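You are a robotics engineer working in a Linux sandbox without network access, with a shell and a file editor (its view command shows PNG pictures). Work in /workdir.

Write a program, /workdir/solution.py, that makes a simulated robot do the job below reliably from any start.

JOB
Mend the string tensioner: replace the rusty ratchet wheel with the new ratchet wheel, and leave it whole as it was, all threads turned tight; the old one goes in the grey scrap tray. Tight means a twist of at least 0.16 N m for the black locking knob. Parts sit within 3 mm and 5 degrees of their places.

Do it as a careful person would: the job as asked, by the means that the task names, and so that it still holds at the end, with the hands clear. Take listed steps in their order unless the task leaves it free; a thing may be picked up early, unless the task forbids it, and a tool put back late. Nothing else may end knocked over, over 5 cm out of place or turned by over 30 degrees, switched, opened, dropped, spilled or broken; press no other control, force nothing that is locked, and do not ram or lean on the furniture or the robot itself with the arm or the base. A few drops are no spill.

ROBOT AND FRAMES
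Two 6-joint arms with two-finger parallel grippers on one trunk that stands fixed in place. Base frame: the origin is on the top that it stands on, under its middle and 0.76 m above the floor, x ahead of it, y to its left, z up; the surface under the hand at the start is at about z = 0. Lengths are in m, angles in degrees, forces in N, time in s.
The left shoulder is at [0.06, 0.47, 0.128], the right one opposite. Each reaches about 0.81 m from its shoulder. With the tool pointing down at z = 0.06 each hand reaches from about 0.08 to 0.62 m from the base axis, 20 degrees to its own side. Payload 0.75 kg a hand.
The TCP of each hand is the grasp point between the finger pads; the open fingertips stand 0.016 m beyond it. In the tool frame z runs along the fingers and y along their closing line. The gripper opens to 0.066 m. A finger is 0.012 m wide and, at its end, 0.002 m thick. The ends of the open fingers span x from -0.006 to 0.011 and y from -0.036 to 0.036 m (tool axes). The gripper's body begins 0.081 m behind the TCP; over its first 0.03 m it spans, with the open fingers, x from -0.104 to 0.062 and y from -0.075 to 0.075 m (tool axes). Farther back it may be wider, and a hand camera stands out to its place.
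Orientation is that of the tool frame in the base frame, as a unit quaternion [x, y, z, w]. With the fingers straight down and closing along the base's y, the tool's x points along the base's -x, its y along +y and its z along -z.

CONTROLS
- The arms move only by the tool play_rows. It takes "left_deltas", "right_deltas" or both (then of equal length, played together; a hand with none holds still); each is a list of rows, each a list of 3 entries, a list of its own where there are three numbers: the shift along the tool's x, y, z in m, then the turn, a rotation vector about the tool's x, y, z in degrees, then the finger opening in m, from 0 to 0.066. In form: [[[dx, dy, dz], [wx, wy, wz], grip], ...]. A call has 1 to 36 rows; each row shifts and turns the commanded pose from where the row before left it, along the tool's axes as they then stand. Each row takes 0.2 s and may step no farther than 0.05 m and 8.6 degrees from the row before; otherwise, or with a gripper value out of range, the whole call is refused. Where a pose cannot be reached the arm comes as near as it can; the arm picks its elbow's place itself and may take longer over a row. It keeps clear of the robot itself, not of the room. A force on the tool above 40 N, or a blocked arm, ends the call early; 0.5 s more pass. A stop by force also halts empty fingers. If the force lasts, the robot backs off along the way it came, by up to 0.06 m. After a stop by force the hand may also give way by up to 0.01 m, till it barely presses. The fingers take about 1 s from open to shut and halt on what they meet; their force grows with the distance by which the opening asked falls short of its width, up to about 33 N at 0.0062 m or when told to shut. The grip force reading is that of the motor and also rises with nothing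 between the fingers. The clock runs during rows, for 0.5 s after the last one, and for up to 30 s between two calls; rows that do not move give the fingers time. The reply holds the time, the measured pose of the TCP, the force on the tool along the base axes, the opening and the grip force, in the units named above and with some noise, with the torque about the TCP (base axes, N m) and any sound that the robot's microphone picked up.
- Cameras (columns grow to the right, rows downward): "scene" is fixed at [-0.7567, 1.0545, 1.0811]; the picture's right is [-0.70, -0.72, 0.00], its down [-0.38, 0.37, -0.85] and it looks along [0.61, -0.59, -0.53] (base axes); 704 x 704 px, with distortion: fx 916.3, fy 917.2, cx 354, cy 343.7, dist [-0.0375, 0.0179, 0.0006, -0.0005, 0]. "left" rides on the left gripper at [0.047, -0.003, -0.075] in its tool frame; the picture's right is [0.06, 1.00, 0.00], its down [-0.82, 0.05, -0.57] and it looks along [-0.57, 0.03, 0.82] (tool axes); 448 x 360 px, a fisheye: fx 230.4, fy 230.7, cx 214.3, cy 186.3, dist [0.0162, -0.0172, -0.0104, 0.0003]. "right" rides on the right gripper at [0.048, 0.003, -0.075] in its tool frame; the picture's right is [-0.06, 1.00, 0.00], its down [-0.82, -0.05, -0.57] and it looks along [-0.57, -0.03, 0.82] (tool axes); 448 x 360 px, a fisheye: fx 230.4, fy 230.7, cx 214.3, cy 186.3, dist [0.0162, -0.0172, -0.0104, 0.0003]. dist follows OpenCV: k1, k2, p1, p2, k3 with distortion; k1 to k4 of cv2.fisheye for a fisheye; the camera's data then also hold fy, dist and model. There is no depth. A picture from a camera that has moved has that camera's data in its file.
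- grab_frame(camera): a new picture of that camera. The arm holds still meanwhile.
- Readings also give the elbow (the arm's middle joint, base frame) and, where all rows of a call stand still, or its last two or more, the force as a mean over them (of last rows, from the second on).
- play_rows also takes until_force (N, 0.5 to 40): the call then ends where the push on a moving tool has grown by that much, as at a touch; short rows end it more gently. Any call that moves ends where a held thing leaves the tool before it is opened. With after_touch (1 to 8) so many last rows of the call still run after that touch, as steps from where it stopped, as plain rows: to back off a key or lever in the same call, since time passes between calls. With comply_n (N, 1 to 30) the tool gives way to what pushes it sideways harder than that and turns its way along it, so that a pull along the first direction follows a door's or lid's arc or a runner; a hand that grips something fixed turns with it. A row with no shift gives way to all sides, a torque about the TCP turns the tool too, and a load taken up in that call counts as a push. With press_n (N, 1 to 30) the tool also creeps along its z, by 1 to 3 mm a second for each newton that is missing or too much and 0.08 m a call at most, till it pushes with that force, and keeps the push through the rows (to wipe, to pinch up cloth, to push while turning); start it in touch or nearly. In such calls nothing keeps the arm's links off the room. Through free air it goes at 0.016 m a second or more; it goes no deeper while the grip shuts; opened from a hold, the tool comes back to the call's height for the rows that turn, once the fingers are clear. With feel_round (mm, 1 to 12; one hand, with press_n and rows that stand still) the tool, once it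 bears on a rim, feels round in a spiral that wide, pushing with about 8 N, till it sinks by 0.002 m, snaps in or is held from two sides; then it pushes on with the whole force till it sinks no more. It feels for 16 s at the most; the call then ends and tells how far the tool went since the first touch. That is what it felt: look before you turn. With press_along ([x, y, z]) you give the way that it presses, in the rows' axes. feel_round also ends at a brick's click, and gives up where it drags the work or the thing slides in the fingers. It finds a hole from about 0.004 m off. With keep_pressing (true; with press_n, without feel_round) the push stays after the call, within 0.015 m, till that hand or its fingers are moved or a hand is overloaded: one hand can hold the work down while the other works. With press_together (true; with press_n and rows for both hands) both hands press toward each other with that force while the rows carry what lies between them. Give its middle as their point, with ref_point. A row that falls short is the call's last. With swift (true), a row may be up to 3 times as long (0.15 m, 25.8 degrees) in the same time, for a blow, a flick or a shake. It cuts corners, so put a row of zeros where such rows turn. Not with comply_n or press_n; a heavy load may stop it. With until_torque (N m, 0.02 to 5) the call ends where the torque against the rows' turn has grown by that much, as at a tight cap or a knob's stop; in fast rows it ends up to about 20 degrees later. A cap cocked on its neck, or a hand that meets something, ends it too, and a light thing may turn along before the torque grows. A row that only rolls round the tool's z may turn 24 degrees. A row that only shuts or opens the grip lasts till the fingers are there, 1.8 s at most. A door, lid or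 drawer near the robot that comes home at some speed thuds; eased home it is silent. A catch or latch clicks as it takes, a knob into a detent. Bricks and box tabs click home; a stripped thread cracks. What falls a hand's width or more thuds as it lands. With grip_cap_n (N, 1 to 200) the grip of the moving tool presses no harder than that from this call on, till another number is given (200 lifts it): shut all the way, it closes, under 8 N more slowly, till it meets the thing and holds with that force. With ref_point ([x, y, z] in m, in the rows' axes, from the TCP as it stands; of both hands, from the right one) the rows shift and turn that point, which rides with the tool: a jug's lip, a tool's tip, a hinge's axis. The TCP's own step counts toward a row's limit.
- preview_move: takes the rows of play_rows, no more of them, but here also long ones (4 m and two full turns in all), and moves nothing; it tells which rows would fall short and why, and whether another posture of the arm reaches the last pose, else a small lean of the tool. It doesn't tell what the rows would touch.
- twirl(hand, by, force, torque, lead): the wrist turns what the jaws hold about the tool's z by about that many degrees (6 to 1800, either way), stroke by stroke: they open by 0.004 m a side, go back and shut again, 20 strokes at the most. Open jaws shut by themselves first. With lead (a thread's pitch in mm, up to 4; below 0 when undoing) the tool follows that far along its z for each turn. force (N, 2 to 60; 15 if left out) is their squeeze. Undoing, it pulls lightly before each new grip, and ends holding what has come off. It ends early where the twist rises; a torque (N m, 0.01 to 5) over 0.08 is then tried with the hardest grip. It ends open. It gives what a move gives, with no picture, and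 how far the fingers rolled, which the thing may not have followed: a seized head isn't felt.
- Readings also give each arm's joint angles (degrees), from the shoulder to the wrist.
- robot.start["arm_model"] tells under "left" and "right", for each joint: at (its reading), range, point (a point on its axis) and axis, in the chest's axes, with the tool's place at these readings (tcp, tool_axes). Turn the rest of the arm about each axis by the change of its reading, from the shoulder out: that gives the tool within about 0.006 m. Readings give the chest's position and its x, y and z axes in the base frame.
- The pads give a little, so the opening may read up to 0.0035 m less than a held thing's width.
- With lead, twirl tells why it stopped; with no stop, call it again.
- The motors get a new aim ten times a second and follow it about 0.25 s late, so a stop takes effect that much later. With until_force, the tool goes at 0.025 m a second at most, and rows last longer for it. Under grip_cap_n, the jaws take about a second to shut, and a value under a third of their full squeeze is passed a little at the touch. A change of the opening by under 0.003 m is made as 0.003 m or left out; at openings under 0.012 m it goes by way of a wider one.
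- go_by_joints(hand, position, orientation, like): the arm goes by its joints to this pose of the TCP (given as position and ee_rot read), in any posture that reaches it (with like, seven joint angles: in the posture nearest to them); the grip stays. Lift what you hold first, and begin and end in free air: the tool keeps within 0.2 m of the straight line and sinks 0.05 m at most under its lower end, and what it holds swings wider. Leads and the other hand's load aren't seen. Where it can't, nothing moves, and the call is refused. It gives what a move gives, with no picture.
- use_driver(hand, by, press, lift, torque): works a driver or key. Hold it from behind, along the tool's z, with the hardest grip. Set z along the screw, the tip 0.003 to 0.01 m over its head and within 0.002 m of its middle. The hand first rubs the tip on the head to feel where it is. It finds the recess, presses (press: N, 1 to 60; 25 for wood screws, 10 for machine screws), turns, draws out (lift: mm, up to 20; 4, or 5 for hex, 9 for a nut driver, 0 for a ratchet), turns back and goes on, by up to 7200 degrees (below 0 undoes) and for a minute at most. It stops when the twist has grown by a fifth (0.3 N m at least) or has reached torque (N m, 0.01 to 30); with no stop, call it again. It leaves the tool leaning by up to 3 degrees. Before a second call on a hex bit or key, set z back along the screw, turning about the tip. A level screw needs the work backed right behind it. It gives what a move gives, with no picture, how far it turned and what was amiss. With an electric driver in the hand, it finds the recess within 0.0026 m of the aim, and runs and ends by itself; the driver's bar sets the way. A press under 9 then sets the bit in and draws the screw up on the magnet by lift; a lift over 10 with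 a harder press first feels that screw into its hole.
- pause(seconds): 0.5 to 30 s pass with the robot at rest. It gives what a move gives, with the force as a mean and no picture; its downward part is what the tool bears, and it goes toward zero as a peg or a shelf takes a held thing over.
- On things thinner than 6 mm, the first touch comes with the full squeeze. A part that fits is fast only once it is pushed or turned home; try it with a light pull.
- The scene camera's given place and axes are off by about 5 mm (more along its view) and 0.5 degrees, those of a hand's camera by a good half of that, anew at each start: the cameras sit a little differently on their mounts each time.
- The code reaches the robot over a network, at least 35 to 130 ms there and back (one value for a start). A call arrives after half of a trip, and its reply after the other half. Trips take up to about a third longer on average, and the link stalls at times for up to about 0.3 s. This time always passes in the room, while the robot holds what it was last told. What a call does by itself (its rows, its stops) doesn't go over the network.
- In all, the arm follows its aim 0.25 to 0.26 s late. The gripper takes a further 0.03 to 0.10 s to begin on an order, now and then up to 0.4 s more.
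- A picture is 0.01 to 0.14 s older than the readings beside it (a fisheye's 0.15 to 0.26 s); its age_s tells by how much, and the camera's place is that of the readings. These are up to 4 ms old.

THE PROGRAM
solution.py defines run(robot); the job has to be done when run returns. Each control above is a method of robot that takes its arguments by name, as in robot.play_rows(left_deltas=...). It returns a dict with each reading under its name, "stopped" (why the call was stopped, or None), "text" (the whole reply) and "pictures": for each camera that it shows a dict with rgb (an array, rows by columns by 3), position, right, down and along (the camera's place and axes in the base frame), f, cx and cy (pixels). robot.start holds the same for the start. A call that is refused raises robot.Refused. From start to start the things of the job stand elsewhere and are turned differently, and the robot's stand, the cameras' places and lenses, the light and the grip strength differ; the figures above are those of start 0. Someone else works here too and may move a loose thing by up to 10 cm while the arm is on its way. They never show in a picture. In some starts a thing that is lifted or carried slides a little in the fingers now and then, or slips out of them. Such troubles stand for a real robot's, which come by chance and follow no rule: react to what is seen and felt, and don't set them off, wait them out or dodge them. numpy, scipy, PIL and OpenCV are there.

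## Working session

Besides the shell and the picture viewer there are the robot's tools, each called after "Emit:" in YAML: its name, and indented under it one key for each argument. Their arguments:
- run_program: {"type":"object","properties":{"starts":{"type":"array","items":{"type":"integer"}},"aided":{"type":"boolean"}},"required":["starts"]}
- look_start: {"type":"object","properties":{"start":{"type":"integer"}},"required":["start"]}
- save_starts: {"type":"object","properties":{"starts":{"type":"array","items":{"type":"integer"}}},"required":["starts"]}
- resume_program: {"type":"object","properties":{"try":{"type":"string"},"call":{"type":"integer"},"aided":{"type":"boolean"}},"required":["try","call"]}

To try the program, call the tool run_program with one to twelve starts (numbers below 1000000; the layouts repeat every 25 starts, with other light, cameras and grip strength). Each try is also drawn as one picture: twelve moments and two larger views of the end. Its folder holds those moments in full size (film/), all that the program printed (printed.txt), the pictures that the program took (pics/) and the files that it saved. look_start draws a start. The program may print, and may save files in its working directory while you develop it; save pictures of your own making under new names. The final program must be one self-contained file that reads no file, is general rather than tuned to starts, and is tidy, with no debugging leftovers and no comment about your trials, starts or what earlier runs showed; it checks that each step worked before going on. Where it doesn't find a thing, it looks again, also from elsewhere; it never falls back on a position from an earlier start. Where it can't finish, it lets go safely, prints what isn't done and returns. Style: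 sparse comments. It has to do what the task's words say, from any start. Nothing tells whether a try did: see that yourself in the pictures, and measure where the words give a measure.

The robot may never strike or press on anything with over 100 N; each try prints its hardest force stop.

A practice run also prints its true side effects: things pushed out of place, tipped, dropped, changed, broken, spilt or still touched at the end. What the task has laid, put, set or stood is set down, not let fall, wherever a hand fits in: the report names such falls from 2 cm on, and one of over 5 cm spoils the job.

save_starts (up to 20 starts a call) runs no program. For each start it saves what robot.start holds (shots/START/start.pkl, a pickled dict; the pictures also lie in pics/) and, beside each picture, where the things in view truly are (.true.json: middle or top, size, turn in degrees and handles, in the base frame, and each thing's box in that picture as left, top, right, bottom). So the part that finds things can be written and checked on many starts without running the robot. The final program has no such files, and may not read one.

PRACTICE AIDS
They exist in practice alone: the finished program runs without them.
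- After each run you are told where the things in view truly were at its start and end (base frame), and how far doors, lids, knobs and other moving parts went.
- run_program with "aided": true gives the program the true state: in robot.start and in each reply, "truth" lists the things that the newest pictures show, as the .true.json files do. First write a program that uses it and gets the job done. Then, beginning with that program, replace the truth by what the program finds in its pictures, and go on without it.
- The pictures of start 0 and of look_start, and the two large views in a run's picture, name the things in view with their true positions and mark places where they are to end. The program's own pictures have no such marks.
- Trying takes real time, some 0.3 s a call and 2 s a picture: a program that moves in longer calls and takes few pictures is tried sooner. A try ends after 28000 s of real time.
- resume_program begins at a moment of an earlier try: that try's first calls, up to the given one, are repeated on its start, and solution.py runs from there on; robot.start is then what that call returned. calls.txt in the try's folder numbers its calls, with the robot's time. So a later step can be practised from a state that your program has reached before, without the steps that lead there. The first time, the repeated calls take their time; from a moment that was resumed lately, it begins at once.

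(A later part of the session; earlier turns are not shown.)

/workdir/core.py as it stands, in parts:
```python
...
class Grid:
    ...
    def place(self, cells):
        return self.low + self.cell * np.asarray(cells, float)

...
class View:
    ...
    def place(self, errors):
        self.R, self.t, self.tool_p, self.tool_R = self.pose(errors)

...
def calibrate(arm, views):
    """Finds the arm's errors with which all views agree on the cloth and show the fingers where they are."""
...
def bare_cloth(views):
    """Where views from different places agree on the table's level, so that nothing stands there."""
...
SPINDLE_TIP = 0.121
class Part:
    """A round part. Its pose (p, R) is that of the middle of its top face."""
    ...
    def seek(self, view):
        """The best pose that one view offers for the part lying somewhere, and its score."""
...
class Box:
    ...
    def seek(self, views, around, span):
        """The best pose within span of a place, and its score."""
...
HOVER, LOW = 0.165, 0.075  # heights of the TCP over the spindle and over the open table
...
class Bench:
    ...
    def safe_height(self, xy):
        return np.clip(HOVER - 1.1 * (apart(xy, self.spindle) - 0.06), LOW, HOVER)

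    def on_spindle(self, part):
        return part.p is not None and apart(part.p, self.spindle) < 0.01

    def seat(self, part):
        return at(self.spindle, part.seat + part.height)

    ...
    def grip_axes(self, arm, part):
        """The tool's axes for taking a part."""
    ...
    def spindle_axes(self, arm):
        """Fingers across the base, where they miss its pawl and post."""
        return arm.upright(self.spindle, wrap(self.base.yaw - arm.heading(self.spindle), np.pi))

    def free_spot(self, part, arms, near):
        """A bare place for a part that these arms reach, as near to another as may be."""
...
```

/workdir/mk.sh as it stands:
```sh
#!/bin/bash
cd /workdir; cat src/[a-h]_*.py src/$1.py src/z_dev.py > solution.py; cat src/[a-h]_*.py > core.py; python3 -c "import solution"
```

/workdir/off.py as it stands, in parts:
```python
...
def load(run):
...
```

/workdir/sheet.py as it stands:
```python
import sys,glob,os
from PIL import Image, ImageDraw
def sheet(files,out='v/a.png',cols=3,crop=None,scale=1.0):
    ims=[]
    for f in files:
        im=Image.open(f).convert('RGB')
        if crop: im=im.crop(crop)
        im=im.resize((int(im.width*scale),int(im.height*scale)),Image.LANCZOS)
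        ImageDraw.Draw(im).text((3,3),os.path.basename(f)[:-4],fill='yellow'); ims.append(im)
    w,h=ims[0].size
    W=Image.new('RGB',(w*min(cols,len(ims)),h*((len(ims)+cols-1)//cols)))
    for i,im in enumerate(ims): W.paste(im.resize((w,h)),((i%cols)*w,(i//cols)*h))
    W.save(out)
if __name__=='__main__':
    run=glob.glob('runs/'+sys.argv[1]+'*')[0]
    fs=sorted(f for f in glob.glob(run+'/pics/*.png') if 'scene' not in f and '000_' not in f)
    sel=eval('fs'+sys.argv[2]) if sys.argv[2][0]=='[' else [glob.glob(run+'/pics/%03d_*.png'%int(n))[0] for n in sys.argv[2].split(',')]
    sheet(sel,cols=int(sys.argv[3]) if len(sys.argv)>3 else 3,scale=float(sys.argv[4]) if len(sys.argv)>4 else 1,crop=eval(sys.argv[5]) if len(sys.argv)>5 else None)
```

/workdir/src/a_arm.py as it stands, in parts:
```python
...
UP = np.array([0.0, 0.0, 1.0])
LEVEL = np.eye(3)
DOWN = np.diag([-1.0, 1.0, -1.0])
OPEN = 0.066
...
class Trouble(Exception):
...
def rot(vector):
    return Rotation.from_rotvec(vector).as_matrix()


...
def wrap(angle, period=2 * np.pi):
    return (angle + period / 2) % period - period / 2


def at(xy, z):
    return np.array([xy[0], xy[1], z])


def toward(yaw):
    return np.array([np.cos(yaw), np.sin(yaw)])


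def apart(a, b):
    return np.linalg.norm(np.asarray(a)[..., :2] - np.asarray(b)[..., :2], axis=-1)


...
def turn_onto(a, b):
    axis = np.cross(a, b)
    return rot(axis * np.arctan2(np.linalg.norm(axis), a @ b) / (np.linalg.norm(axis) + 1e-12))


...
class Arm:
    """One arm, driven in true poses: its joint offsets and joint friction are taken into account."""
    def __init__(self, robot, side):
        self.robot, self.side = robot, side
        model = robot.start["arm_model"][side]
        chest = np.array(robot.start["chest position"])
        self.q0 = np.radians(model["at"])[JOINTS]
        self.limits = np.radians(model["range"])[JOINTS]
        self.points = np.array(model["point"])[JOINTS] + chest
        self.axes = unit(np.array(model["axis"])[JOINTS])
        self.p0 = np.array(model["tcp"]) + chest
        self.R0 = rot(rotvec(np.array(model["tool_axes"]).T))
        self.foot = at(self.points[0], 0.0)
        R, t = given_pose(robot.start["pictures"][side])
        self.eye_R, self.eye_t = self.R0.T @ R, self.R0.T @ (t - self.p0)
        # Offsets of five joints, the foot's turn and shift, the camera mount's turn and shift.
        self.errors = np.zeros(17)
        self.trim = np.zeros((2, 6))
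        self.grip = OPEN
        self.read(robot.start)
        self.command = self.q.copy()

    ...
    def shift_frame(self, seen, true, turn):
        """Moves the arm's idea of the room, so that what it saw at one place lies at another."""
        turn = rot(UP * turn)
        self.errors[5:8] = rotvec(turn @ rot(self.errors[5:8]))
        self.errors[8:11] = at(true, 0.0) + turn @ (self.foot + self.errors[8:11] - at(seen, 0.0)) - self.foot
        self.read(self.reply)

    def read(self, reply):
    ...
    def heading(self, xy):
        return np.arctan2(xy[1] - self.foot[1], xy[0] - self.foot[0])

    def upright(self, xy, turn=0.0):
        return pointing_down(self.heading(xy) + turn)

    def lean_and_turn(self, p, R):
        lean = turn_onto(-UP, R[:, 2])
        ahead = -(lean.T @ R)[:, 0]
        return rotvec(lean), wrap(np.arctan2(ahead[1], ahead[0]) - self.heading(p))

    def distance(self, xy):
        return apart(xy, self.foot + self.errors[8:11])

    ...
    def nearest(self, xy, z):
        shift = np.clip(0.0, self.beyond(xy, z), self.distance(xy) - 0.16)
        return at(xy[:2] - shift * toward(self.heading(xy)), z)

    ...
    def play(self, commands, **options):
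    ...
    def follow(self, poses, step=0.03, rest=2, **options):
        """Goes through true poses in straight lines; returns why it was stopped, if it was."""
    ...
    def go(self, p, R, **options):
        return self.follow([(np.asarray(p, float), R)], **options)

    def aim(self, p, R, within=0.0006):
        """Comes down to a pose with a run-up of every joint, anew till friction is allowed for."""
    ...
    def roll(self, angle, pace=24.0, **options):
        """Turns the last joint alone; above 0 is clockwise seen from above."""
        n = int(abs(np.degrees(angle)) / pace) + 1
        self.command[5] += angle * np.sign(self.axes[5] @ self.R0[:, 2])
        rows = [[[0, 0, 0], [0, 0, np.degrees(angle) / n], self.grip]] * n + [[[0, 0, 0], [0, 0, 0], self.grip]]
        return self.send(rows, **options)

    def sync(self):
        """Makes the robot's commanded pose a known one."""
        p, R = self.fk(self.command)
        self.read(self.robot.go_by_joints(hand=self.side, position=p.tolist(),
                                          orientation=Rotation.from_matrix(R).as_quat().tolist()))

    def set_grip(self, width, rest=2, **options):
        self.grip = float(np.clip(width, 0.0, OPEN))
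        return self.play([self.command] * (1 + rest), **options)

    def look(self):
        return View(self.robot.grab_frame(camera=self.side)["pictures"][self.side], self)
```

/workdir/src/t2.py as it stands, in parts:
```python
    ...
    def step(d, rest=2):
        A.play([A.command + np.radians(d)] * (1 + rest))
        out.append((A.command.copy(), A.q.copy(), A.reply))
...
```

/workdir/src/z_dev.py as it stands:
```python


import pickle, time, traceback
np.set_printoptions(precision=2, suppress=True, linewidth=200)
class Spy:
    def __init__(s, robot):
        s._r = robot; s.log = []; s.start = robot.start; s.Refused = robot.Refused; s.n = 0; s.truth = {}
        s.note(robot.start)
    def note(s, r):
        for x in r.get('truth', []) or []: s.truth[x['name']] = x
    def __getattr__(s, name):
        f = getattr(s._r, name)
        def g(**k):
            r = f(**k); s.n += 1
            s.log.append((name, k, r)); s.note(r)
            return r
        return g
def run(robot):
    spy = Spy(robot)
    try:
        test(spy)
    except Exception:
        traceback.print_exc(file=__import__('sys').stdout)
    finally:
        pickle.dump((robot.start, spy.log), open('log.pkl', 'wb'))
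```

View /workdir/v/a.png

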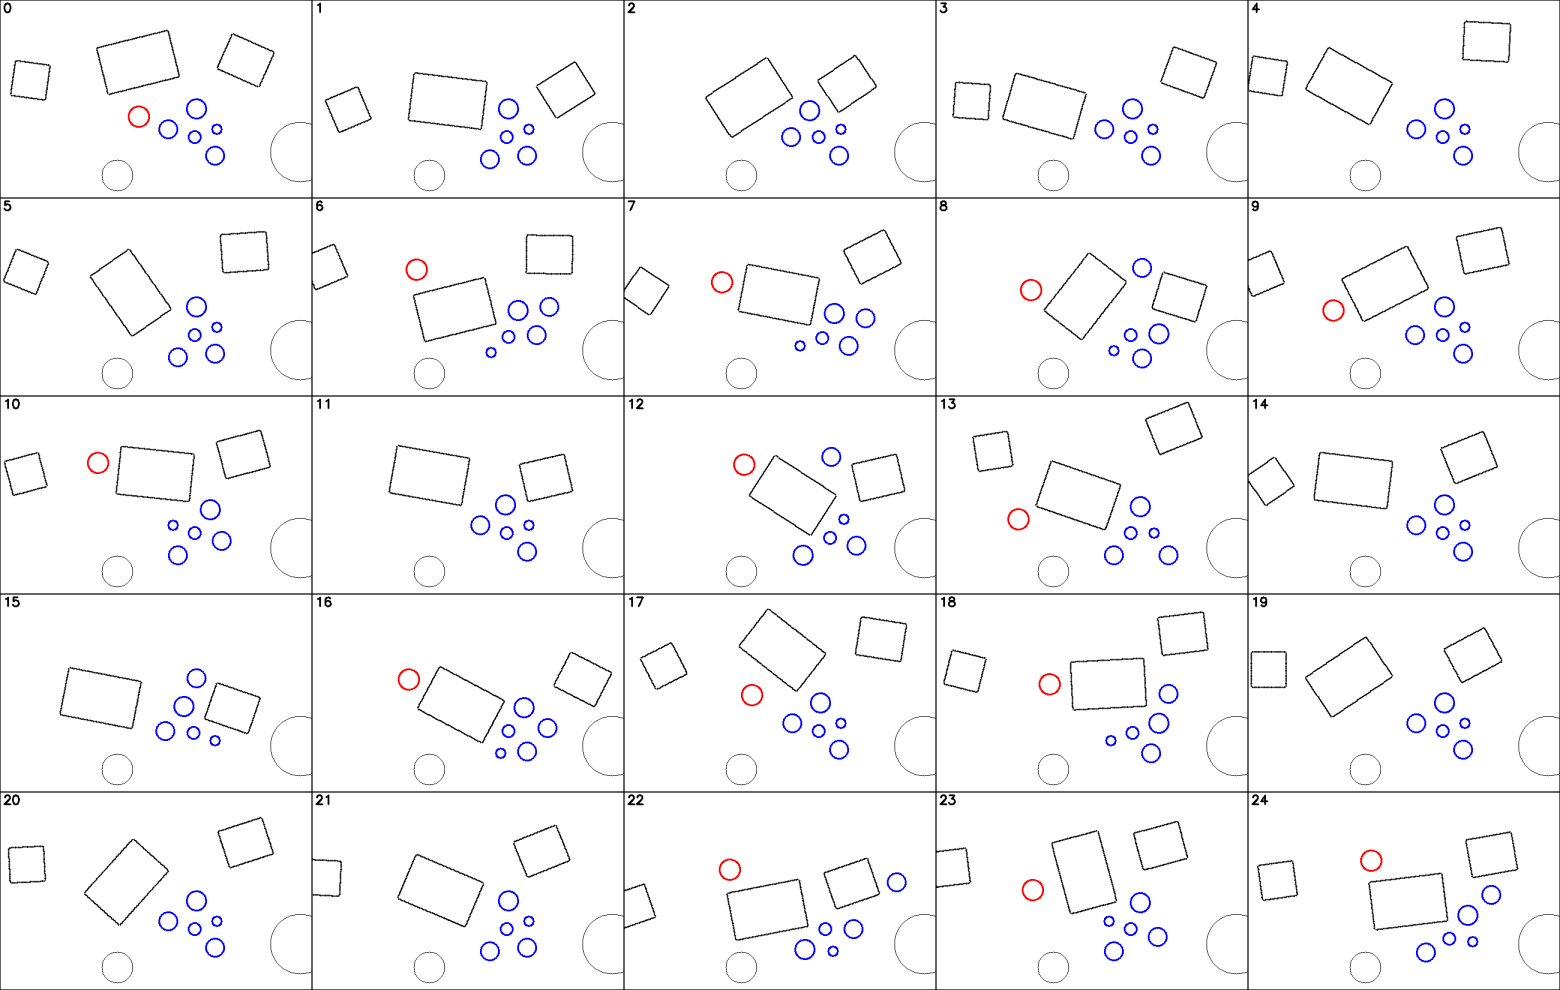

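```bash
cd /workdir && cat > src/g_job.py <<'E'


SURVEY = ((0.27, 0.33, 0.25, 0), (0.12, 0.24, 0.22, 0), (0.2, 0.27, 0.17, -45), (0.3, 0.2, 0.2, 45),
          (0.19, 0.12, 0.25, 0), (0.24, 0.08, 0.2, -45), (0.22, 0.03, 0.21, 40))
PITCH = 0.00125
STROKE = np.radians(330)
SQUEEZE = 20


class Lost(Trouble):
    """A part is no longer where it was."""


class Job(Bench):
    def __init__(self, robot):
        super().__init__()
        self.robot = robot
        self.arms = self.left, self.right = Arm(robot, "left"), Arm(robot, "right")
        self.rusty, self.new, *self.spacers, self.knob = self.parts
        self.active = None

    # Moving

    def move(self, arm, poses, **options):
        stopped = arm.follow(poses, **options)
        if stopped and arm.holds:
            self.in_hand(arm)
        if stopped and "until_force" not in options:
            raise Trouble(f"the {arm.side} arm was stopped: {stopped}")
        return stopped

    def travel(self, arm, p, R):
        """Goes to a pose by the near side of the table, low over the cloth and high over the tensioner."""
        if self.active not in (None, arm):
            self.retire(self.active)
        self.active = arm
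        corners = [arm.p[:2], p[:2]]
        inner, outer = sorted(corners, key=lambda xy: abs(xy[1]))
        if outer[0] > inner[0] + 0.04 and apart(inner, outer) > 0.15:
            corners.insert(1, np.array([inner[0] + 0.03, outer[1]]))
        marks = np.r_[0.0, np.cumsum(apart(corners[1:], corners[:-1]))]
        ends = arm.lean_and_turn(arm.p, arm.R), arm.lean_and_turn(p, R)
        poses = []
        for k in np.linspace(0.0, 1.0, int(marks[-1] / 0.025) + 2):
            way = k * marks[-1]
            xy = np.array([np.interp(way, marks, axis) for axis in np.transpose(corners)])
            lean, turn = ((1 - k) * a + k * b for a, b in zip(*ends))
            least = self.safe_height(xy) if marks[-1] > 0.02 else min(arm.p[2], p[2])
            z = max(least, arm.p[2] - way, p[2] - (marks[-1] - way))
            poses.append((arm.nearest(xy, z), rot(lean) @ arm.upright(xy, turn)))
        self.move(arm, poses + [(p, R)], rest=3)

    def retire(self, arm):
        home = np.array([0.2, 0.36 * np.sign(arm.foot[1]), 0.2])
        if self.spindle is None:
            self.move(arm, [(at(arm.p, 0.2), arm.R), (home, arm.upright(home))], step=0.045)
        else:
            self.travel(arm, home, arm.upright(home))
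        self.active = None

    def worker(self, *places):
        """The arm that reaches all these places best, if any does."""
        beyond = [max(arm.beyond(p, self.safe_height(p)) for p in places) for arm in self.arms]
        for arm, margin in ((self.right, beyond[1] + 0.004), (self.left, beyond[0] + 0.012)):
            if margin < 0:
                return arm
        return None

    # Finding things

    def survey(self, arm):
        """Calibrates an arm and finds the tensioner as that arm sees it."""
        side = np.sign(arm.foot[1])
        views = []

        def look_from(p, turn):
            self.move(arm, [(p, arm.upright(p, np.radians(side * turn)))], step=0.045, rest=3)
            views.append(arm.look())

        for shift in (0.0, -0.03, 0.02):
            for x, y, z, turn in SURVEY:
                look_from(np.array([x + shift, side * (y + shift), z]), turn)
            if not calibrate(arm, views):
                continue
            p, R, score = self.base.seek(views, np.array([0.22, -0.03]), 0.25)
            for turn in (50, -50):
                look_from(arm.nearest(p, 0.175), turn)
            calibrate(arm, views)
            top, _, score = self.knob.fit(views[-2:], at(p, 0.133), LEVEL, [0.003, 0.003, 0.001, 0, 0, 0])
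            if score > 0.4:
                self.base.p, self.base.R, _ = self.base.fit(views[-3:], p, R)
                self.retire(arm)
                return views, top, self.base.yaw
        raise Trouble("the tensioner was not found")

    def find_things(self):
        left_views, seen, seen_yaw = self.survey(self.left)
        right_views, top, yaw = self.survey(self.right)
        self.left.shift_frame(seen, top, wrap(yaw - seen_yaw, np.pi))
        for view in left_views:
            view.place(self.left.errors)
        self.spindle = top[:2]
        self.bare = bare_cloth(left_views) | bare_cloth(right_views)
        for part in self.parts:
            if part is not self.new:
                part.p = self.seat(part)
        self.tray.p, self.tray.R, score = self.tray.seek(right_views, np.array([0.25, -0.33]), 0.22)
        if score < 0.55:
            raise Trouble("the scrap tray was not found")
        self.new.p, self.new.R, score = max((self.new.seek(view) for view in left_views[:5]), key=lambda f: f[2])
        if score < 0.35:
            raise Trouble("the new wheel was not found")
        p, R, score = self.board.seek(left_views, self.new.p, 0.1)
        if score > 0.45:
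            self.board.p, self.board.R = p, R

    def refit(self, part, view, spread):
        """Takes a part's pose from a close view; gives how far it lay from where it was thought to be."""
        tilt = 0.0 if self.on_spindle(part) else 0.1
        p, R, score = part.fit([view], part.p, part.R, [spread, spread, spread / 2, tilt, tilt, 0])
        if score < 0.35:
            raise Lost(f"the {part.name} is not where it was")
        moved = np.linalg.norm(p - part.p)
        if R[2, 2] > np.cos(np.radians(7)):
            p, R, _ = part.fit([view], p, LEVEL, [spread, spread, spread / 2, 0, 0, 0], reach=4)
        part.p, part.R = p, R
        return moved

    def search(self, part):
        raise Trouble(f"the {part.name} was lost")

    # Holding things

    def in_hand(self, arm):
        """Checks the hold and sees how the part lies in it."""
        part, view = arm.holds, arm.look()
        if arm.width > 2 * part.radius - 0.008:
            p, R = view.tool_p + view.tool_R @ part.held_p, view.tool_R @ part.held_R
            part.p, part.R, score = part.fit([view], p, R, [0.003, 0.001, 0.002, 0.01, 0.1, 0])
            if score > 0.3:
                part.held_p, part.held_R = (part.p - view.tool_p) @ view.tool_R, view.tool_R.T @ part.R
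                return view
        arm.holds = None
        part.p = arm.p.copy()
        arm.set_grip(OPEN)
        raise Lost(f"the {part.name} slipped from the fingers")

    def holding_pose(self, arm, bottom, R):
        """The tool's pose, near R, with which the part it holds stands level on a point."""
        part = arm.holds
        if (R @ part.held_R)[2, 2] < np.cos(np.radians(4)):
            R = turn_onto(R @ part.held_R[:, 2], UP) @ R
        return bottom + UP * part.height - R @ part.held_p, R

    def reach_round(self, arm, part, R=None):
        """Brings the open fingers round a part."""
        wanted = R
        for _ in range(4):
            R = self.grip_axes(arm, part) if wanted is None else wanted
            p = part.p - R @ part.grip
            self.travel(arm, at(p, HOVER) if self.on_spindle(part) else p - 0.05 * R[:, 2], R)
            before = part.R[:, 2]
            if self.refit(part, arm.look(), 0.004) < 0.005 and before @ part.R[:, 2] > 0.995:
                break
        for _ in range(3):
            self.move(arm, [(part.p - R @ part.grip - 0.015 * R[:, 2], R), (part.p - R @ part.grip, R)], step=0.012)
            view = arm.look()
            self.refit(part, view, 0.002)
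            part.held_p, part.held_R = (part.p - view.tool_p) @ view.tool_R, DOWN
            if np.abs(part.held_p - part.grip).max() < 0.0028:
                return
        raise Lost(f"the fingers do not come round the {part.name}")

    def clasp(self, arm, part):
        arm.set_grip(0.0, grip_cap_n=SQUEEZE)
        arm.holds = part
        self.in_hand(arm)

    def let_go(self, arm):
        part, arm.holds = arm.holds, None
        part.p, part.R = arm.p + arm.R @ part.held_p, LEVEL
        arm.set_grip(OPEN)
        self.move(arm, [(arm.p - 0.035 * arm.R[:, 2], arm.R)], step=0.015)
        self.refit(part, arm.look(), 0.002)

    def take(self, arm, part):
        self.reach_round(arm, part)
        threaded = self.on_spindle(part)
        self.clasp(arm, part)
        if threaded:
            self.move(arm, [(at(arm.p, HOVER), arm.R)], step=0.012)
        else:
            self.move(arm, [(arm.p - 0.025 * arm.R[:, 2], arm.R)], step=0.012)

    def set_down(self, arm, spot, R=None):
        part = arm.holds
        if R is None:
            part.p, part.R = spot + UP * part.height, LEVEL
            R = self.grip_axes(arm, part)
        self.travel(arm, *self.holding_pose(arm, spot + UP * 0.035, R))
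        self.in_hand(arm)
        self.move(arm, [self.holding_pose(arm, spot + UP * 0.012, R)], rest=0, step=0.012)
        self.move(arm, [self.holding_pose(arm, spot - UP * 0.0015, R)], step=0.005)
        self.let_go(arm)

    # The steps of the job

    def persist(self, part, step):
        for _ in range(6):
            try:
                return step(part)
            except Lost as trouble:
                print(trouble)
                self.search(part)
        raise Trouble(f"the {part.name} could not be held")

    def bring(self, part, goal):
        """Takes a part with an arm that reaches the goal; the other arm hands it over if need be."""
        if not self.worker(part.p, goal):
            arm = min(self.arms, key=lambda arm: arm.distance(part.p))
            self.take(arm, part)
            self.set_down(arm, at(self.free_spot(part, self.arms, (0.15, 0.0)), 0.0))
        arm = self.worker(part.p, goal)
        if not arm:
            raise Trouble(f"the {part.name} is out of reach")
        self.take(arm, part)
        return arm

    def park(self, part):
        arm = self.worker(part.p)
        if part is self.knob and self.on_spindle(part):
            self.unscrew(arm)
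        else:
            self.take(arm, part)
        self.set_down(arm, at(self.free_spot(part, [arm], (0.1, 0.2 * np.sign(arm.foot[1]))), 0.0))

    def scrap(self, part):
        arm, tray = self.bring(part, self.tray.p), self.tray
        R = arm.upright(tray.p, wrap(tray.yaw + np.pi / 2 - arm.heading(tray.p), np.pi))
        self.set_down(arm, at(tray.p, 0.004), R)

    def enter(self, arm, R, depth):
        """Feels the held part onto the spindle's tip."""
        part = arm.holds
        for offset in [np.zeros(2)] * 2 + [0.002 * toward(a) for a in np.radians([0, 180, 90, 270])]:
            self.move(arm, [self.holding_pose(arm, at(self.spindle, SPINDLE_TIP + 0.014), R)])
            self.in_hand(arm)
            p, tool = self.holding_pose(arm, at(self.spindle + offset, SPINDLE_TIP + 0.004), R)
            arm.aim(p, tool)
            self.move(arm, [(p - UP * (depth + 0.006), tool)], step=0.002, until_force=7)
            self.in_hand(arm)
            if part.p[2] - part.height < SPINDLE_TIP - depth + 0.003:
                return
        raise Trouble(f"the {part.name} does not go onto the spindle")

    def mount(self, part):
        arm = self.bring(part, self.spindle)
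        R = self.spindle_axes(arm)
        self.travel(arm, at(self.spindle, HOVER), R)
        self.enter(arm, R, 0.012)
        self.move(arm, [self.holding_pose(arm, at(self.spindle, part.seat - 0.002), R)], step=0.005, until_force=12)
        self.let_go(arm)
        if abs(part.p[2] - self.seat(part)[2]) > 0.002:
            raise Trouble(f"the {part.name} is not seated")

    def unscrew(self, arm):
        knob = self.knob
        self.reach_round(arm, knob, arm.upright(self.spindle, -STROKE / 2))
        for stroke in range(12):
            arm.set_grip(0.0, rest=1, grip_cap_n=SQUEEZE)
            arm.roll(-STROKE)
            if stroke >= 5:
                command, low = arm.command.copy(), arm.p[2]
                arm.go(arm.p + UP * 0.004, arm.R, step=0.002)
                if arm.force[2] > -11:
                    arm.holds = knob
                    self.in_hand(arm)
                    self.move(arm, [(at(arm.p, HOVER), arm.R)], step=0.006, until_force=12)
                    return
                arm.play([command] * 2)
            arm.set_grip(0.046, rest=0)
            arm.roll(STROKE)
        raise Trouble("the knob does not come off")

    def screw_on(self, knob):
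        arm = self.bring(knob, self.spindle)
        R = arm.upright(self.spindle, STROKE / 2)
        self.travel(arm, at(self.spindle, HOVER), R)
        self.enter(arm, R, 0.006)
        arm.holds = None
        for stroke in range(12):
            if arm.roll(STROKE, until_torque=0.12):
                break
            arm.set_grip(0.046, rest=0)
            arm.roll(-STROKE)
            arm.go(arm.p - UP * PITCH * STROKE / (2 * np.pi), arm.R)
            arm.set_grip(0.0, rest=1, grip_cap_n=SQUEEZE)
            if stroke % 2: arm.look()  #DEV
        arm.read(self.robot.twirl(hand=arm.side, by=90, force=30, torque=0.3, lead=PITCH * 1000))
        arm.command = arm.q.copy()
        arm.sync()
        arm.set_grip(OPEN)
        self.move(arm, [(at(arm.p, HOVER), arm.R)], step=0.012)
        arm.look()

    def run(self):
        for arm in self.arms:
            arm.sync()
        self.find_things()
        for part in [self.knob] + self.spacers[::-1]:
            self.persist(part, self.park)
        self.persist(self.rusty, self.scrap)
        for part in [self.new] + self.spacers:
            self.persist(part, self.mount)
        self.persist(self.knob, self.screw_on)
        self.retire(self.active)
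E
python3 - <<'E'
s=open('/workdir/src/a_arm.py').read()
s=s.replace("        self.grip = OPEN\n        self.read(robot.start)","        self.grip, self.holds = OPEN, None\n        self.read(robot.start)")
open('/workdir/src/a_arm.py','w').write(s)
E
cat > src/tj.py <<'E'

NOTES = []
def test(robot):
    job = Job(robot); robot.job = job
    def note(*a):
        line = '%3d %5.0f ' % (robot.n, robot.t) + ' '.join(str(x) for x in a); NOTES.append(line)
        open('notes.txt', 'a').write(line + '\n')
    def mm(v): return '[' + ' '.join('%.1f' % (x * 1000) for x in v) + ']'
    def deg(v): return '[' + ' '.join('%.1f' % np.degrees(x) for x in v) + ']'
    def tr(part):
        x = robot.truth.get(part.name)
        return '' if not x else 'T%s t%s' % (mm(x['centre']), x['tilt'])
    last = {}
    fit = Part.fit
    def spy_fit(s, *a, **k):
        r = fit(s, *a, **k); last['q'] = r[2]; return r
    Part.fit = spy_fit
    def after(cls, name, say):
        f = getattr(cls, name)
        def g(*a, **k):
            try: r = f(*a, **k)
            except Trouble as e:
                note('!!', name, repr(e), 'q %.2f' % last.get('q', 0)); raise
            t = say(r, *a)
            if t: note(name, t)
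            return r
        setattr(cls, name, g)
    after(Job, 'survey', lambda r, j, arm: '%s %s %s yaw %.1f base %s q %.2f %s' % (arm.side, arm.fit, mm(r[1]), np.degrees(r[2]), mm(j.base.p), last['q'], deg(arm.errors[:5])))
    after(Job, 'find_things', lambda r, j: 'tray %s new %s %s board %s' % (mm(j.tray.p), mm(j.new.p), tr(j.new), j.board.p is not None and mm(j.board.p)))
    after(Job, 'refit', lambda r, j, part, *a: '%s %s tilt %s moved %.1f q %.2f %s' % (part.name[:9], mm(part.p), deg(part.R[:2, 2]), r * 1000, last['q'], tr(part)))
    after(Job, 'in_hand', lambda r, j, arm: '%s %s held %s tilt %s w %.1f F %s q %.2f %s' % (arm.holds.name[:9], mm(arm.holds.p), mm(arm.holds.held_p - arm.holds.grip), deg(arm.holds.held_R[:2, 2]), arm.width * 1000, np.round(arm.force), last['q'], tr(arm.holds)))
    after(Arm, 'aim', lambda r, arm, p, R: 'off %s' % mm(arm.p - p))
    after(Arm, 'send', lambda r, arm, *a: r and '%s %s F %s' % (r[:90], mm(arm.p), np.round(arm.force)))
    after(Arm, 'roll', lambda r, arm, a: a * (1 if job.new.p is not None and job.on_spindle(job.new) else -1) > 0 and '%s F %s Tz %s q6 %.0f' % (mm(arm.p), np.round(arm.force), arm.reply[arm.side + '_ft_torque'][2], np.degrees(arm.q[5])))
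    for name in ('park', 'scrap', 'mount', 'screw_on'): after(Job, name, lambda r, j, part: '===== ' + part.name)
    try: job.run(); print('done')
    finally:
        robot.grab_frame(camera='scene')
        pickle.dump({n: x for n, x in robot.truth.items()}, open('truth.pkl', 'wb'))
E
python3 - <<'E'
s=open('/workdir/src/z_dev.py').read()
s=s.replace("s.n = 0;","s.n = 0; s.t = 0;").replace("r = f(**k); s.n += 1","r = f(**k); s.n += 1; s.t = r.get('time', s.t)")
s=s.replace("traceback.print_exc(file=__import__('sys').stdout)","print(traceback.format_exc()[-500:])")
open('/workdir/src/z_dev.py','w').write(s)
E
./mk.sh tj
```

```text
(no output)
```

Emit:
run_program:
  starts: [9]
  aided: true

```text
start 9: the program ran to its end; ended at 39 s after 21 calls; force stops 0; side effects: none; picture: runs/014_start9/film.png
truly, at the start (base frame, m): tensioner base middle [0.23, -0.052, 0.061], turned -63.0 degrees; new ratchet wheel middle [0.218, 0.247, 0.015], turned 39.0 degrees; brass drum half middle [0.23, -0.052, 0.052], turned -63.0 degrees; blue drum half middle [0.23, -0.052, 0.066], turned -63.0 degrees; white nylon collar middle [0.23, -0.052, 0.081], turned -63.0 degrees; red hand wheel middle [0.23, -0.052, 0.098], turned -63.0 degrees; black locking knob middle [0.23, -0.052, 0.12], turned -63.0 degrees; rusty ratchet wheel middle [0.23, -0.052, 0.038], turned -63.0 degrees; winder scrap top [0.315, -0.302, 0.004], turned -78.0 degrees; grey scrap tray middle [0.315, -0.302, 0.016], turned -78.0 degrees; string hook middle [0.403, 0.603, 0.006], turned 96.0 degrees; stringing awl middle [0.396, 0.667, 0.006], turned 70.0 degrees; tensioner leaflet middle [0.535, -0.148, 0.133], turned -84.0 degrees; purple racket string middle [0.64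, 0.457, 0.001]; spare part board middle [0.256, 0.265, 0.01], turned -67.0 degrees; torn-off packet strip middle [0.614, 0.664, 0.0], its own corners [[0.663, 0.64, 0.0], [0.669, 0.658, 0.0], [0.565, 0.688, 0.0], [0.56, 0.67, 0.0]], 100% lying open
truly, at the end (base frame, m): tensioner base middle [0.23, -0.052, 0.061], turned -63.0 degrees; new ratchet wheel middle [0.218, 0.247, 0.015], turned 39.0 degrees; brass drum half middle [0.23, -0.052, 0.052], turned -63.0 degrees; blue drum half middle [0.23, -0.052, 0.066], turned -63.0 degrees; white nylon collar middle [0.23, -0.052, 0.081], turned -63.0 degrees; red hand wheel middle [0.23, -0.052, 0.098], turned -63.0 degrees; black locking knob middle [0.23, -0.052, 0.12], turned -63.0 degrees; rusty ratchet wheel middle [0.23, -0.052, 0.038], turned -63.0 degrees; winder scrap top [0.315, -0.302, 0.004], turned -78.0 degrees; grey scrap tray middle [0.315, -0.302, 0.016], turned -78.0 degrees; tensioner leaflet middle [0.535, -0.148, 0.133], turned -84.0 degrees; spare part board middle [0.256, 0.265, 0.01], turned -67.0 degrees
~~~~~~~~^^^^^^^^^^^^^^^^^^^^^^^^^^^^^^^^^^^^^^^^^^^^^^^^^
  File "solution.py", line 118, in joints_for
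    return self.ik(self.foot + lean.T @ (p - self.foot - self.errors[8:11]), lean.T @ R, near + offsets) - offsets
           ~~~~~~~^^^^^^^^^^^^^^^^^^^^^^^^^^^^^^^^^^^^^^^^^^^^^^^^^^^^^^^^^^^^^^^^^^^^^^^^^^^^^^^^^^^^^^
  File "solution.py", line 109, in ik
    raise Trouble(f"the {self.side} arm cannot reach {np.round(p, 3)}")
<run_path>.Trouble: the left arm cannot reach [ 0.23 -0.05  0.2 ]
```

```bash
cd /workdir && sed -i 's/self.move(arm, \[(at(arm.p, 0.2), arm.R), (home/self.move(arm, [(arm.nearest(arm.p, 0.2), arm.R), (home/' src/g_job.py && sed -i 's/print(traceback.format_exc()\[-500:\])/t = traceback.format_exc(); open("trace.txt", "w").write(t); print(t.splitlines()[-1], [l.split()[-1] for l in t.splitlines() if "File" in l and l.split()[-1] != "g"])/' src/z_dev.py && ./mk.sh tj
```

```text
(no output)
```

Emit:
run_program:
  starts: [9]
  aided: true

```text
start 9: the program ran to its end; ended at 442 s after 229 calls; force stops 0; side effects: none; picture: runs/015_start9/film.png
truly, at the start (base frame, m): tensioner base middle [0.23, -0.052, 0.061], turned -63.0 degrees; new ratchet wheel middle [0.218, 0.247, 0.015], turned 39.0 degrees; brass drum half middle [0.23, -0.052, 0.052], turned -63.0 degrees; blue drum half middle [0.23, -0.052, 0.066], turned -63.0 degrees; white nylon collar middle [0.23, -0.052, 0.081], turned -63.0 degrees; red hand wheel middle [0.23, -0.052, 0.098], turned -63.0 degrees; black locking knob middle [0.23, -0.052, 0.12], turned -63.0 degrees; rusty ratchet wheel middle [0.23, -0.052, 0.038], turned -63.0 degrees; winder scrap top [0.315, -0.302, 0.004], turned -78.0 degrees; grey scrap tray middle [0.315, -0.302, 0.016], turned -78.0 degrees; string hook middle [0.403, 0.603, 0.006], turned 96.0 degrees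; stringing awl middle [0.396, 0.667, 0.006], turned 70.0 degrees; tensioner leaflet middle [0.535, -0.148, 0.133], turned -84.0 degrees; purple racket string middle [0.64, 0.457, 0.001]; spare part board middle [0.256, 0.265, 0.01], turned -67.0 degrees; torn-off packet strip middle [0.614, 0.664, 0.0], its own corners [[0.663, 0.64, 0.0], [0.669, 0.658, 0.0], [0.565, 0.688, 0.0], [0.56, 0.67, 0.0]], 100% lying open
truly, at the end (base frame, m): tensioner base middle [0.23, -0.052, 0.061], turned -63.0 degrees; new ratchet wheel middle [0.23, -0.053, 0.038], turned 119.0 degrees; brass drum half middle [0.231, -0.053, 0.052], turned -65.0 degrees; blue drum half middle [0.231, -0.052, 0.066], turned -63.0 degrees; white nylon collar middle [0.192, -0.311, 0.008], turned -65.0 degrees; red hand wheel middle [0.09, -0.134, 0.009], turned -89.0 degrees; black locking knob middle [0.082, -0.21, 0.013], turned -61.0 degrees; rusty ratchet wheel middle [0.318, -0.302, 0.012], turned -170.0 degrees; winder scrap top [0.316, -0.302, 0.004], turned -78.0 degrees; grey scrap tray middle [0.316, -0.302, 0.016], turned -78.0 degrees; spare part board middle [0.256, 0.265, 0.01], turned -67.0 degrees; string hook middle [0.403, 0.603, 0.006], turned 96.0 degrees; stringing awl middle [0.396, 0.667, 0.006], turned 70.0 degrees; tensioner leaflet middle [0.535, -0.148, 0.133], turned -84.0 degrees
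the white nylon collar is not where it was
<run_path>.Trouble: the white nylon collar was lost ['persist', 'mount', 'bring', 'take', 'reach_round', 'refit', 'run', 'test', 'run', 'persist', 'search']
```

```bash
cd /workdir; cat runs/015_start9/notes.txt | cut -c1-170
```

```text
 21    43 survey left (36, np.float64(0.15976040277603193), True) [229.2 -51.3 132.9] yaw 117.1 base [229.4 -52.1 19.0] q 0.64 [0.1 0.2 -0.5 0.3 -0.3]
 40    84 survey right (36, np.float64(0.18438606765809784), True) [238.5 -53.2 132.5] yaw 116.8 base [238.9 -53.5 19.0] q 0.68 [0.0 0.2 -0.7 -2.4 1.7]
 40    84 find_things tray [322.2 -302.3 31.0] new [226.8 245.9 25.0] T[218.0 247.0 15.0] t0 board [265.1 263.8 8.0]
 42    96 refit black loc [239.1 -51.7 134.8] tilt [0.0 0.0] moved 2.3 q 0.71 T[230.0 -52.0 120.0] t0
 44    98 refit black loc [239.4 -51.9 133.9] tilt [0.0 0.0] moved 0.9 q 0.77 T[230.0 -52.0 120.0] t0
 46   104 roll [239.6 -51.4 133.6] F [ 1. -0.  3.] Tz -0.06 q6 -166
 50   114 roll [239.5 -51.6 133.2] F [ 1.  3. 10.] Tz -0.06 q6 -166
 54   124 roll [239.5 -51.5 134.0] F [-2. -6.  2.] Tz -0.04 q6 -166
 58   135 roll [239.5 -51.5 134.2] F [-3. -7.  0.] Tz -0.06 q6 -166
 62   146 roll [239.5 -51.5 133.9] F [-3. -6.  1.] Tz -0.05 q6 -166
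 66   157 roll [239.3 -51.6 132.9] F [-0. -1.  5.] Tz -0.03 q6 -166
 72   170 roll [239.6 -51.6 132.6] F [-2. -5. -1.] Tz -0.01 q6 -166
 74   172 in_hand black loc [237.2 -54.6 134.0] held [-3.8 0.1 1.7] tilt [2.6 -0.0] w 32.1 F [-0. -1. -5.] q 0.39 T[230.0 -52.0 132.0] t1
 77   181 in_hand black loc [90.5 -206.3 59.6] held [-4.5 0.3 2.7] tilt [2.4 -0.1] w 32.1 F [1. 0. 4.] q 0.46 T[83.0 -210.0 58.0] t0
 82   188 refit black loc [89.5 -210.7 25.3] tilt [0.0 0.0] moved 3.1 q 0.68 T[82.0 -210.0 13.0] t0
 82   188 park ===== black locking knob
 84   192 refit red hand  [238.6 -53.3 107.7] tilt [0.0 0.0] moved 0.7 q 0.73 T[230.0 -52.0 98.0] t0
 86   194 refit red hand  [238.7 -53.6 107.5] tilt [0.0 0.0] moved 0.4 q 0.69 T[230.0 -52.0 98.0] t0
 88   196 in_hand red hand  [239.1 -53.4 107.8] held [-0.7 0.1 -1.3] tilt [-0.6 -0.1] w 51.2 F [-1. -1.  4.] q 0.65 T[230.0 -52.0 98.0] t0
 91   202 in_hand red hand  [99.0 -136.4 53.0] held [-0.9 0.1 -1.3] tilt [-1.1 -0.2] w 51.2 F [1. 1. 3.] q 0.75 T[91.0 -136.0 43.0] t0
 96   208 refit red hand  [98.0 -134.5 18.4] tilt [0.0 0.0] moved 0.7 q 0.83 T[90.0 -134.0 9.0] t0
 96   208 park ===== red hand wheel
 98   212 refit white nyl [238.9 -53.6 89.5] tilt [0.0 0.0] moved 0.7 q 0.74 T[230.0 -52.0 81.0] t0
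100   215 refit white nyl [238.7 -53.4 89.0] tilt [0.0 0.0] moved 0.5 q 0.69 T[230.0 -52.0 81.0] t0
102   218 in_hand white nyl [239.1 -52.8 88.6] held [-2.4 0.1 -1.3] tilt [0.7 0.1] w 25.2 F [-1. -1.  4.] q 0.58 T[231.0 -52.0 81.0] t0
105   224 in_hand white nyl [144.0 -239.9 50.4] held [-2.3 0.1 -1.8] tilt [-0.1 0.1] w 25.2 F [1. 1. 3.] q 0.89 T[136.0 -239.0 42.0] t0
110   231 refit white nyl [144.3 -238.6 16.2] tilt [0.0 0.0] moved 0.6 q 0.90 T[137.0 -238.0 8.0] t0
110   231 park ===== white nylon collar
112   236 refit blue drum [238.8 -53.4 73.1] tilt [0.0 0.0] moved 0.4 q 0.73 T[230.0 -52.0 66.0] t0
114   238 refit blue drum [238.5 -53.6 73.1] tilt [0.0 0.0] moved 0.4 q 0.65 T[230.0 -52.0 66.0] t0
116   241 in_hand blue drum [239.1 -53.3 72.9] held [-1.2 0.1 -1.1] tilt [0.0 -0.0] w 47.3 F [1. 0. 5.] q 0.65 T[231.0 -52.0 66.0] t0
119   248 in_hand blue drum [126.4 -304.3 48.4] held [-1.6 0.1 -0.8] tilt [-0.8 -0.1] w 47.3 F [ 1. -0.  4.] q 0.79 T[119.0 -304.0 41.0] t0
124   255 refit blue drum [125.7 -303.7 14.1] tilt [0.0 0.0] moved 1.0 q 0.82 T[119.0 -304.0 7.0] t0
124   255 park ===== blue drum half
126   260 refit brass dru [238.8 -52.9 57.5] tilt [0.0 0.0] moved 1.2 q 0.57 T[230.0 -52.0 52.0] t0
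128   263 refit brass dru [238.9 -53.6 58.9] tilt [0.0 0.0] moved 1.4 q 0.56 T[230.0 -52.0 52.0] t0
130   265 refit brass dru [238.7 -53.4 58.7] tilt [0.0 0.0] moved 0.4 q 0.56 T[230.0 -52.0 52.0] t0
132   267 in_hand brass dru [239.1 -53.3 59.0] held [-1.1 0.0 -1.0] tilt [-0.5 0.1] w 47.6 F [-1. -3.  3.] q 0.55 T[231.0 -52.0 52.0] t0
135   273 in_hand brass dru [219.3 -221.3 48.5] held [-1.0 0.2 -1.8] tilt [-0.2 -0.1] w 47.6 F [-0.  0.  1.] q 0.64 T[212.0 -220.0 40.0] t0
140   280 refit brass dru [220.0 -219.9 13.7] tilt [0.0 0.0] moved 0.9 q 0.76 T[212.0 -219.0 7.0] t0
140   280 park ===== brass drum half
142   284 refit rusty rat [239.1 -53.4 43.3] tilt [0.0 0.0] moved 1.3 q 0.46 T[230.0 -52.0 38.0] t0
144   288 refit rusty rat [238.5 -53.1 43.9] tilt [0.0 0.0] moved 0.8 q 0.44 T[230.0 -52.0 38.0] t0
146   290 in_hand rusty rat [238.8 -52.7 44.2] held [-0.8 0.0 -0.7] tilt [-1.8 -0.1] w 51.7 F [-1. -2.  5.] q 0.47 T[231.0 -52.0 38.0] t0
149   300 in_hand rusty rat [323.6 -304.1 55.1] held [-0.1 0.0 -2.0] tilt [0.9 -0.2] w 51.7 F [0. 1. 2.] q 0.71 T[316.0 -303.0 46.0] t0
154   306 refit rusty rat [325.6 -302.6 19.0] tilt [0.0 0.0] moved 0.8 q 0.67 T[318.0 -302.0 12.0] t0
154   306 scrap ===== rusty ratchet wheel
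157   315 refit new ratch [227.0 246.4 22.7] tilt [0.0 0.0] moved 1.9 q 0.59 T[218.0 247.0 15.0] t0
159   318 refit new ratch [227.0 246.3 23.7] tilt [0.0 0.0] moved 0.9 q 0.55 T[218.0 247.0 15.0] t0
161   320 in_hand new ratch [228.7 246.0 25.1] held [0.6 0.7 -0.2] tilt [0.3 0.1] w 51.3 F [-0.  0.  4.] q 0.64 T[219.0 246.0 15.0] t0
164   326 in_hand new ratch [185.6 82.0 50.0] held [-0.6 0.7 1.5] tilt [1.1 0.0] w 51.3 F [ 0. -0.  2.] q 0.55 T[177.0 83.0 42.0] t2
169   333 refit new ratch [185.6 82.5 15.0] tilt [0.0 0.0] moved 0.9 q 0.56 T[177.0 83.0 8.0] t0
172   346 refit new ratch [185.7 82.7 14.4] tilt [0.0 0.0] moved 0.2 q 0.60 T[177.0 83.0 8.0] t0
174   348 refit new ratch [185.6 82.5 14.5] tilt [0.0 0.0] moved 0.2 q 0.58 T[177.0 83.0 8.0] t0
176   350 in_hand new ratch [186.8 83.2 14.0] held [-2.0 0.1 0.1] tilt [0.3 0.1] w 51.7 F [2. 5. 7.] q 0.58 T[178.0 84.0 8.0] t0
180   356 in_hand new ratch [241.9 -55.6 148.2] held [-2.1 0.1 0.4] tilt [1.1 0.1] w 51.7 F [1. 2. 1.] q 0.55 T[234.0 -55.0 142.0] t0
183   364 aim off [0.3 -0.2 -1.1]
185   367 in_hand new ratch [239.6 -54.1 121.4] held [-1.9 -0.0 0.2] tilt [0.1 0.2] w 51.7 F [-1.  1.  2.] q 0.55 T[231.0 -54.0 115.0] t0
189   375 refit new ratch [238.7 -52.9 43.7] tilt [0.0 0.0] moved 1.1 q 0.40 T[230.0 -53.0 38.0] t0
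189   375 mount ===== new ratchet wheel
191   379 refit brass dru [219.8 -219.9 14.0] tilt [0.0 0.0] moved 0.5 q 0.72 T[212.0 -219.0 7.0] t0
193   381 refit brass dru [220.1 -220.2 14.7] tilt [0.0 0.0] moved 0.7 q 0.70 T[212.0 -219.0 7.0] t0
195   383 in_hand brass dru [220.4 -219.9 14.7] held [-1.5 0.1 -1.9] tilt [-0.3 -0.2] w 47.6 F [ 0. -0.  7.] q 0.74 T[213.0 -219.0 7.0] t0
199   390 in_hand brass dru [241.6 -55.6 148.5] held [-1.4 0.2 -2.0] tilt [-0.1 -0.2] w 47.6 F [1. 1. 2.] q 0.65 T[233.0 -54.0 141.0] t0
200   393 aim off [0.2 -0.3 -1.1]
202   396 in_hand brass dru [239.6 -54.3 120.9] held [-1.4 0.1 -2.1] tilt [-0.2 -0.3] w 47.6 F [-1.  2.  4.] q 0.68 T[231.0 -53.0 113.0] t0
206   403 refit brass dru [239.0 -53.6 58.6] tilt [0.0 0.0] moved 0.9 q 0.62 T[231.0 -53.0 52.0] t0
206   403 mount ===== brass drum half
208   408 refit blue drum [126.1 -303.6 13.8] tilt [0.0 0.0] moved 0.4 q 0.82 T[119.0 -304.0 7.0] t0
210   410 refit blue drum [125.9 -304.0 14.0] tilt [0.0 0.0] moved 0.6 q 0.78 T[119.0 -304.0 7.0] t0
212   412 refit blue drum [125.9 -304.0 14.2] tilt [0.0 0.0] moved 0.4 q 0.77 T[119.0 -304.0 7.0] t0
214   414 in_hand blue drum [127.5 -304.2 14.4] held [-0.8 0.1 -1.7] tilt [-1.1 -0.0] w 47.3 F [ 1. -1.  6.] q 0.83 T[120.0 -304.0 7.0] t0
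218   422 in_hand blue drum [240.9 -54.5 148.8] held [-0.7 0.1 -2.0] tilt [-0.9 -0.1] w 47.3 F [1. 1. 3.] q 0.84 T[232.0 -53.0 142.0] t0
220   427 aim off [0.4 0.3 0.3]
222   430 in_hand blue drum [239.4 -54.4 121.0] held [-0.6 0.1 -2.0] tilt [-0.3 0.0] w 47.3 F [0. 0. 3.] q 0.81 T[231.0 -53.0 114.0] t0
226   437 refit blue drum [239.3 -53.3 73.1] tilt [0.0 0.0] moved 0.8 q 0.70 T[231.0 -52.0 66.0] t0
226   437 mount ===== blue drum half
228   441 !! refit Lost('the white nylon collar is not where it was') q 0.19
228   441 !! mount Lost('the white nylon collar is not where it was') q 0.19
```

```bash
cd /workdir && python3 - <<'E'
import pickle,numpy as np
st,log=pickle.load(open('runs/015_start9/log.pkl','rb'))
last=None
for n,(name,k,r) in enumerate(log):
    for x in r.get('truth',[]) or []:
        if 'collar' in x['name'] and n>105:
            if x['centre']!=last or n>205: print(n+1,name,r.get('time'),x['centre'],r.get('right_position'))
            last=x['centre']
print(log[184][2]['text'][-300:])
E
python3 sheet.py 015 74,77,172,180,185,189,208,228 4 0.9; ls -la runs/015_start9 | head -20; tail -3 runs/015_start9/calls.txt | cut -c1-200
```

```text
107 play_rows 227.2 [0.137, -0.238, 0.008] [0.1397, -0.2431, 0.0186]
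125 play_rows 259.5 [0.192, -0.311, 0.008] [0.2335, -0.0575, 0.1672]
207 play_rows 408.2 [0.192, -0.311, 0.008] [0.1263, -0.3087, 0.0668]
208 grab_frame None [0.192, -0.311, 0.008] None
209 play_rows 410.4 [0.192, -0.311, 0.008] [0.1256, -0.3068, 0.0186]
210 grab_frame None [0.192, -0.311, 0.008] None
211 play_rows 412.4 [0.192, -0.311, 0.008] [0.1251, -0.3071, 0.0186]
212 grab_frame None [0.192, -0.311, 0.008] None
213 play_rows 414.5 [0.192, -0.311, 0.008] [0.1245, -0.3071, 0.0179]
214 grab_frame None [0.192, -0.311, 0.008] None
215 play_rows 416.3 [0.192, -0.311, 0.008] [0.1245, -0.3068, 0.043]
216 play_rows 420.9 [0.192, -0.311, 0.008] [0.2343, -0.0597, 0.1656]
217 play_rows 422.1 [0.192, -0.311, 0.008] [0.235, -0.0577, 0.1528]
218 grab_frame None [0.192, -0.311, 0.008] None
219 play_rows 424.7 [0.192, -0.311, 0.008] [0.2343, -0.058, 0.1429]
220 play_rows 427.1 [0.192, -0.311, 0.008] [0.2333, -0.0571, 0.1433]
221 play_rows 430.1 [0.192, -0.311, 0.008] [0.2336, -0.0575, 0.1254]
222 grab_frame None [0.192, -0.311, 0.008] None
223 play_rows 433.5 [0.192, -0.311, 0.008] [0.2333, -0.0562, 0.0772]
224 play_rows 435.3 [0.192, -0.311, 0.008] [0.2333, -0.0562, 0.0772]
225 play_rows 437.0 [0.192, -0.311, 0.008] [0.2344, -0.0568, 0.1123]
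226 grab_frame None [0.192, -0.311, 0.008] None
227 play_rows 441.4 [0.192, -0.311, 0.008] [0.1408, -0.2426, 0.0699]
228 grab_frame None [0.192, -0.311, 0.008] None
229 grab_frame None [0.192, -0.311, 0.008] None
taken
total 41216
drwxr-xr-x  4 agent agent     4096 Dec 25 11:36 .
drwxr-xr-x 23 agent agent     4096 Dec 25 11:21 ..
-rw-r--r--  1 agent agent     4959 Jan  1  1970 calls.txt
drwxr-xr-x  2 agent agent     4096 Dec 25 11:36 film
-rw-r--r--  1 agent agent  1430121 Jan  1  1970 film.png
-rw-r--r--  1 agent agent 40666203 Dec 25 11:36 log.pkl
-rw-r--r--  1 agent agent     7841 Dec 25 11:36 notes.txt
drwxr-xr-x  2 agent agent     4096 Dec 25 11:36 pics
-rw-r--r--  1 agent agent      200 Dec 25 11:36 printed.txt
-rw-r--r--  1 agent agent    53727 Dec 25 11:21 solution.py
-rw-r--r--  1 agent agent     1489 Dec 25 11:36 trace.txt
-rw-r--r--  1 agent agent     2727 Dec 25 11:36 truth.pkl
227 441.4 s play_rows
228 441.5 s grab_frame
229 441.6 s grab_frameTraceback (most recent call last):
  File "/workdir/sheet.py", line 17, in <module>
    sel=eval('fs'+sys.argv[2]) if sys.argv[2][0]=='[' else [glob.glob(run+'/pics/%03d_*.png'%int(n))[0] for n in sys.argv[2].split(',')]
                                                            ~~~~~~~~~~~~~~~~~~~~~~~~~~~~~~~~~~~~~~~~^^^
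IndexError: list index out of range
```

```bash
cd /workdir && ls runs/015_start9/pics | grep png | tr '\n' ' ' | cut -c1-400; python3 sheet.py 015 '[20:44:2]' 4 0.9
```

```text
000_left.png 000_right.png 000_scene.png 004_left.png 007_left.png 009_left.png 012_left.png 014_left.png 017_left.png 019_left.png 022_left.png 024_left.png 028_right.png 031_right.png 033_right.png 036_right.png 038_right.png 041_right.png 043_right.png 046_right.png 048_right.png 053_right.png 055_right.png 093_right.png 097_right.png 102_right.png 105_right.png 107_right.png 109_right.png 113_
```

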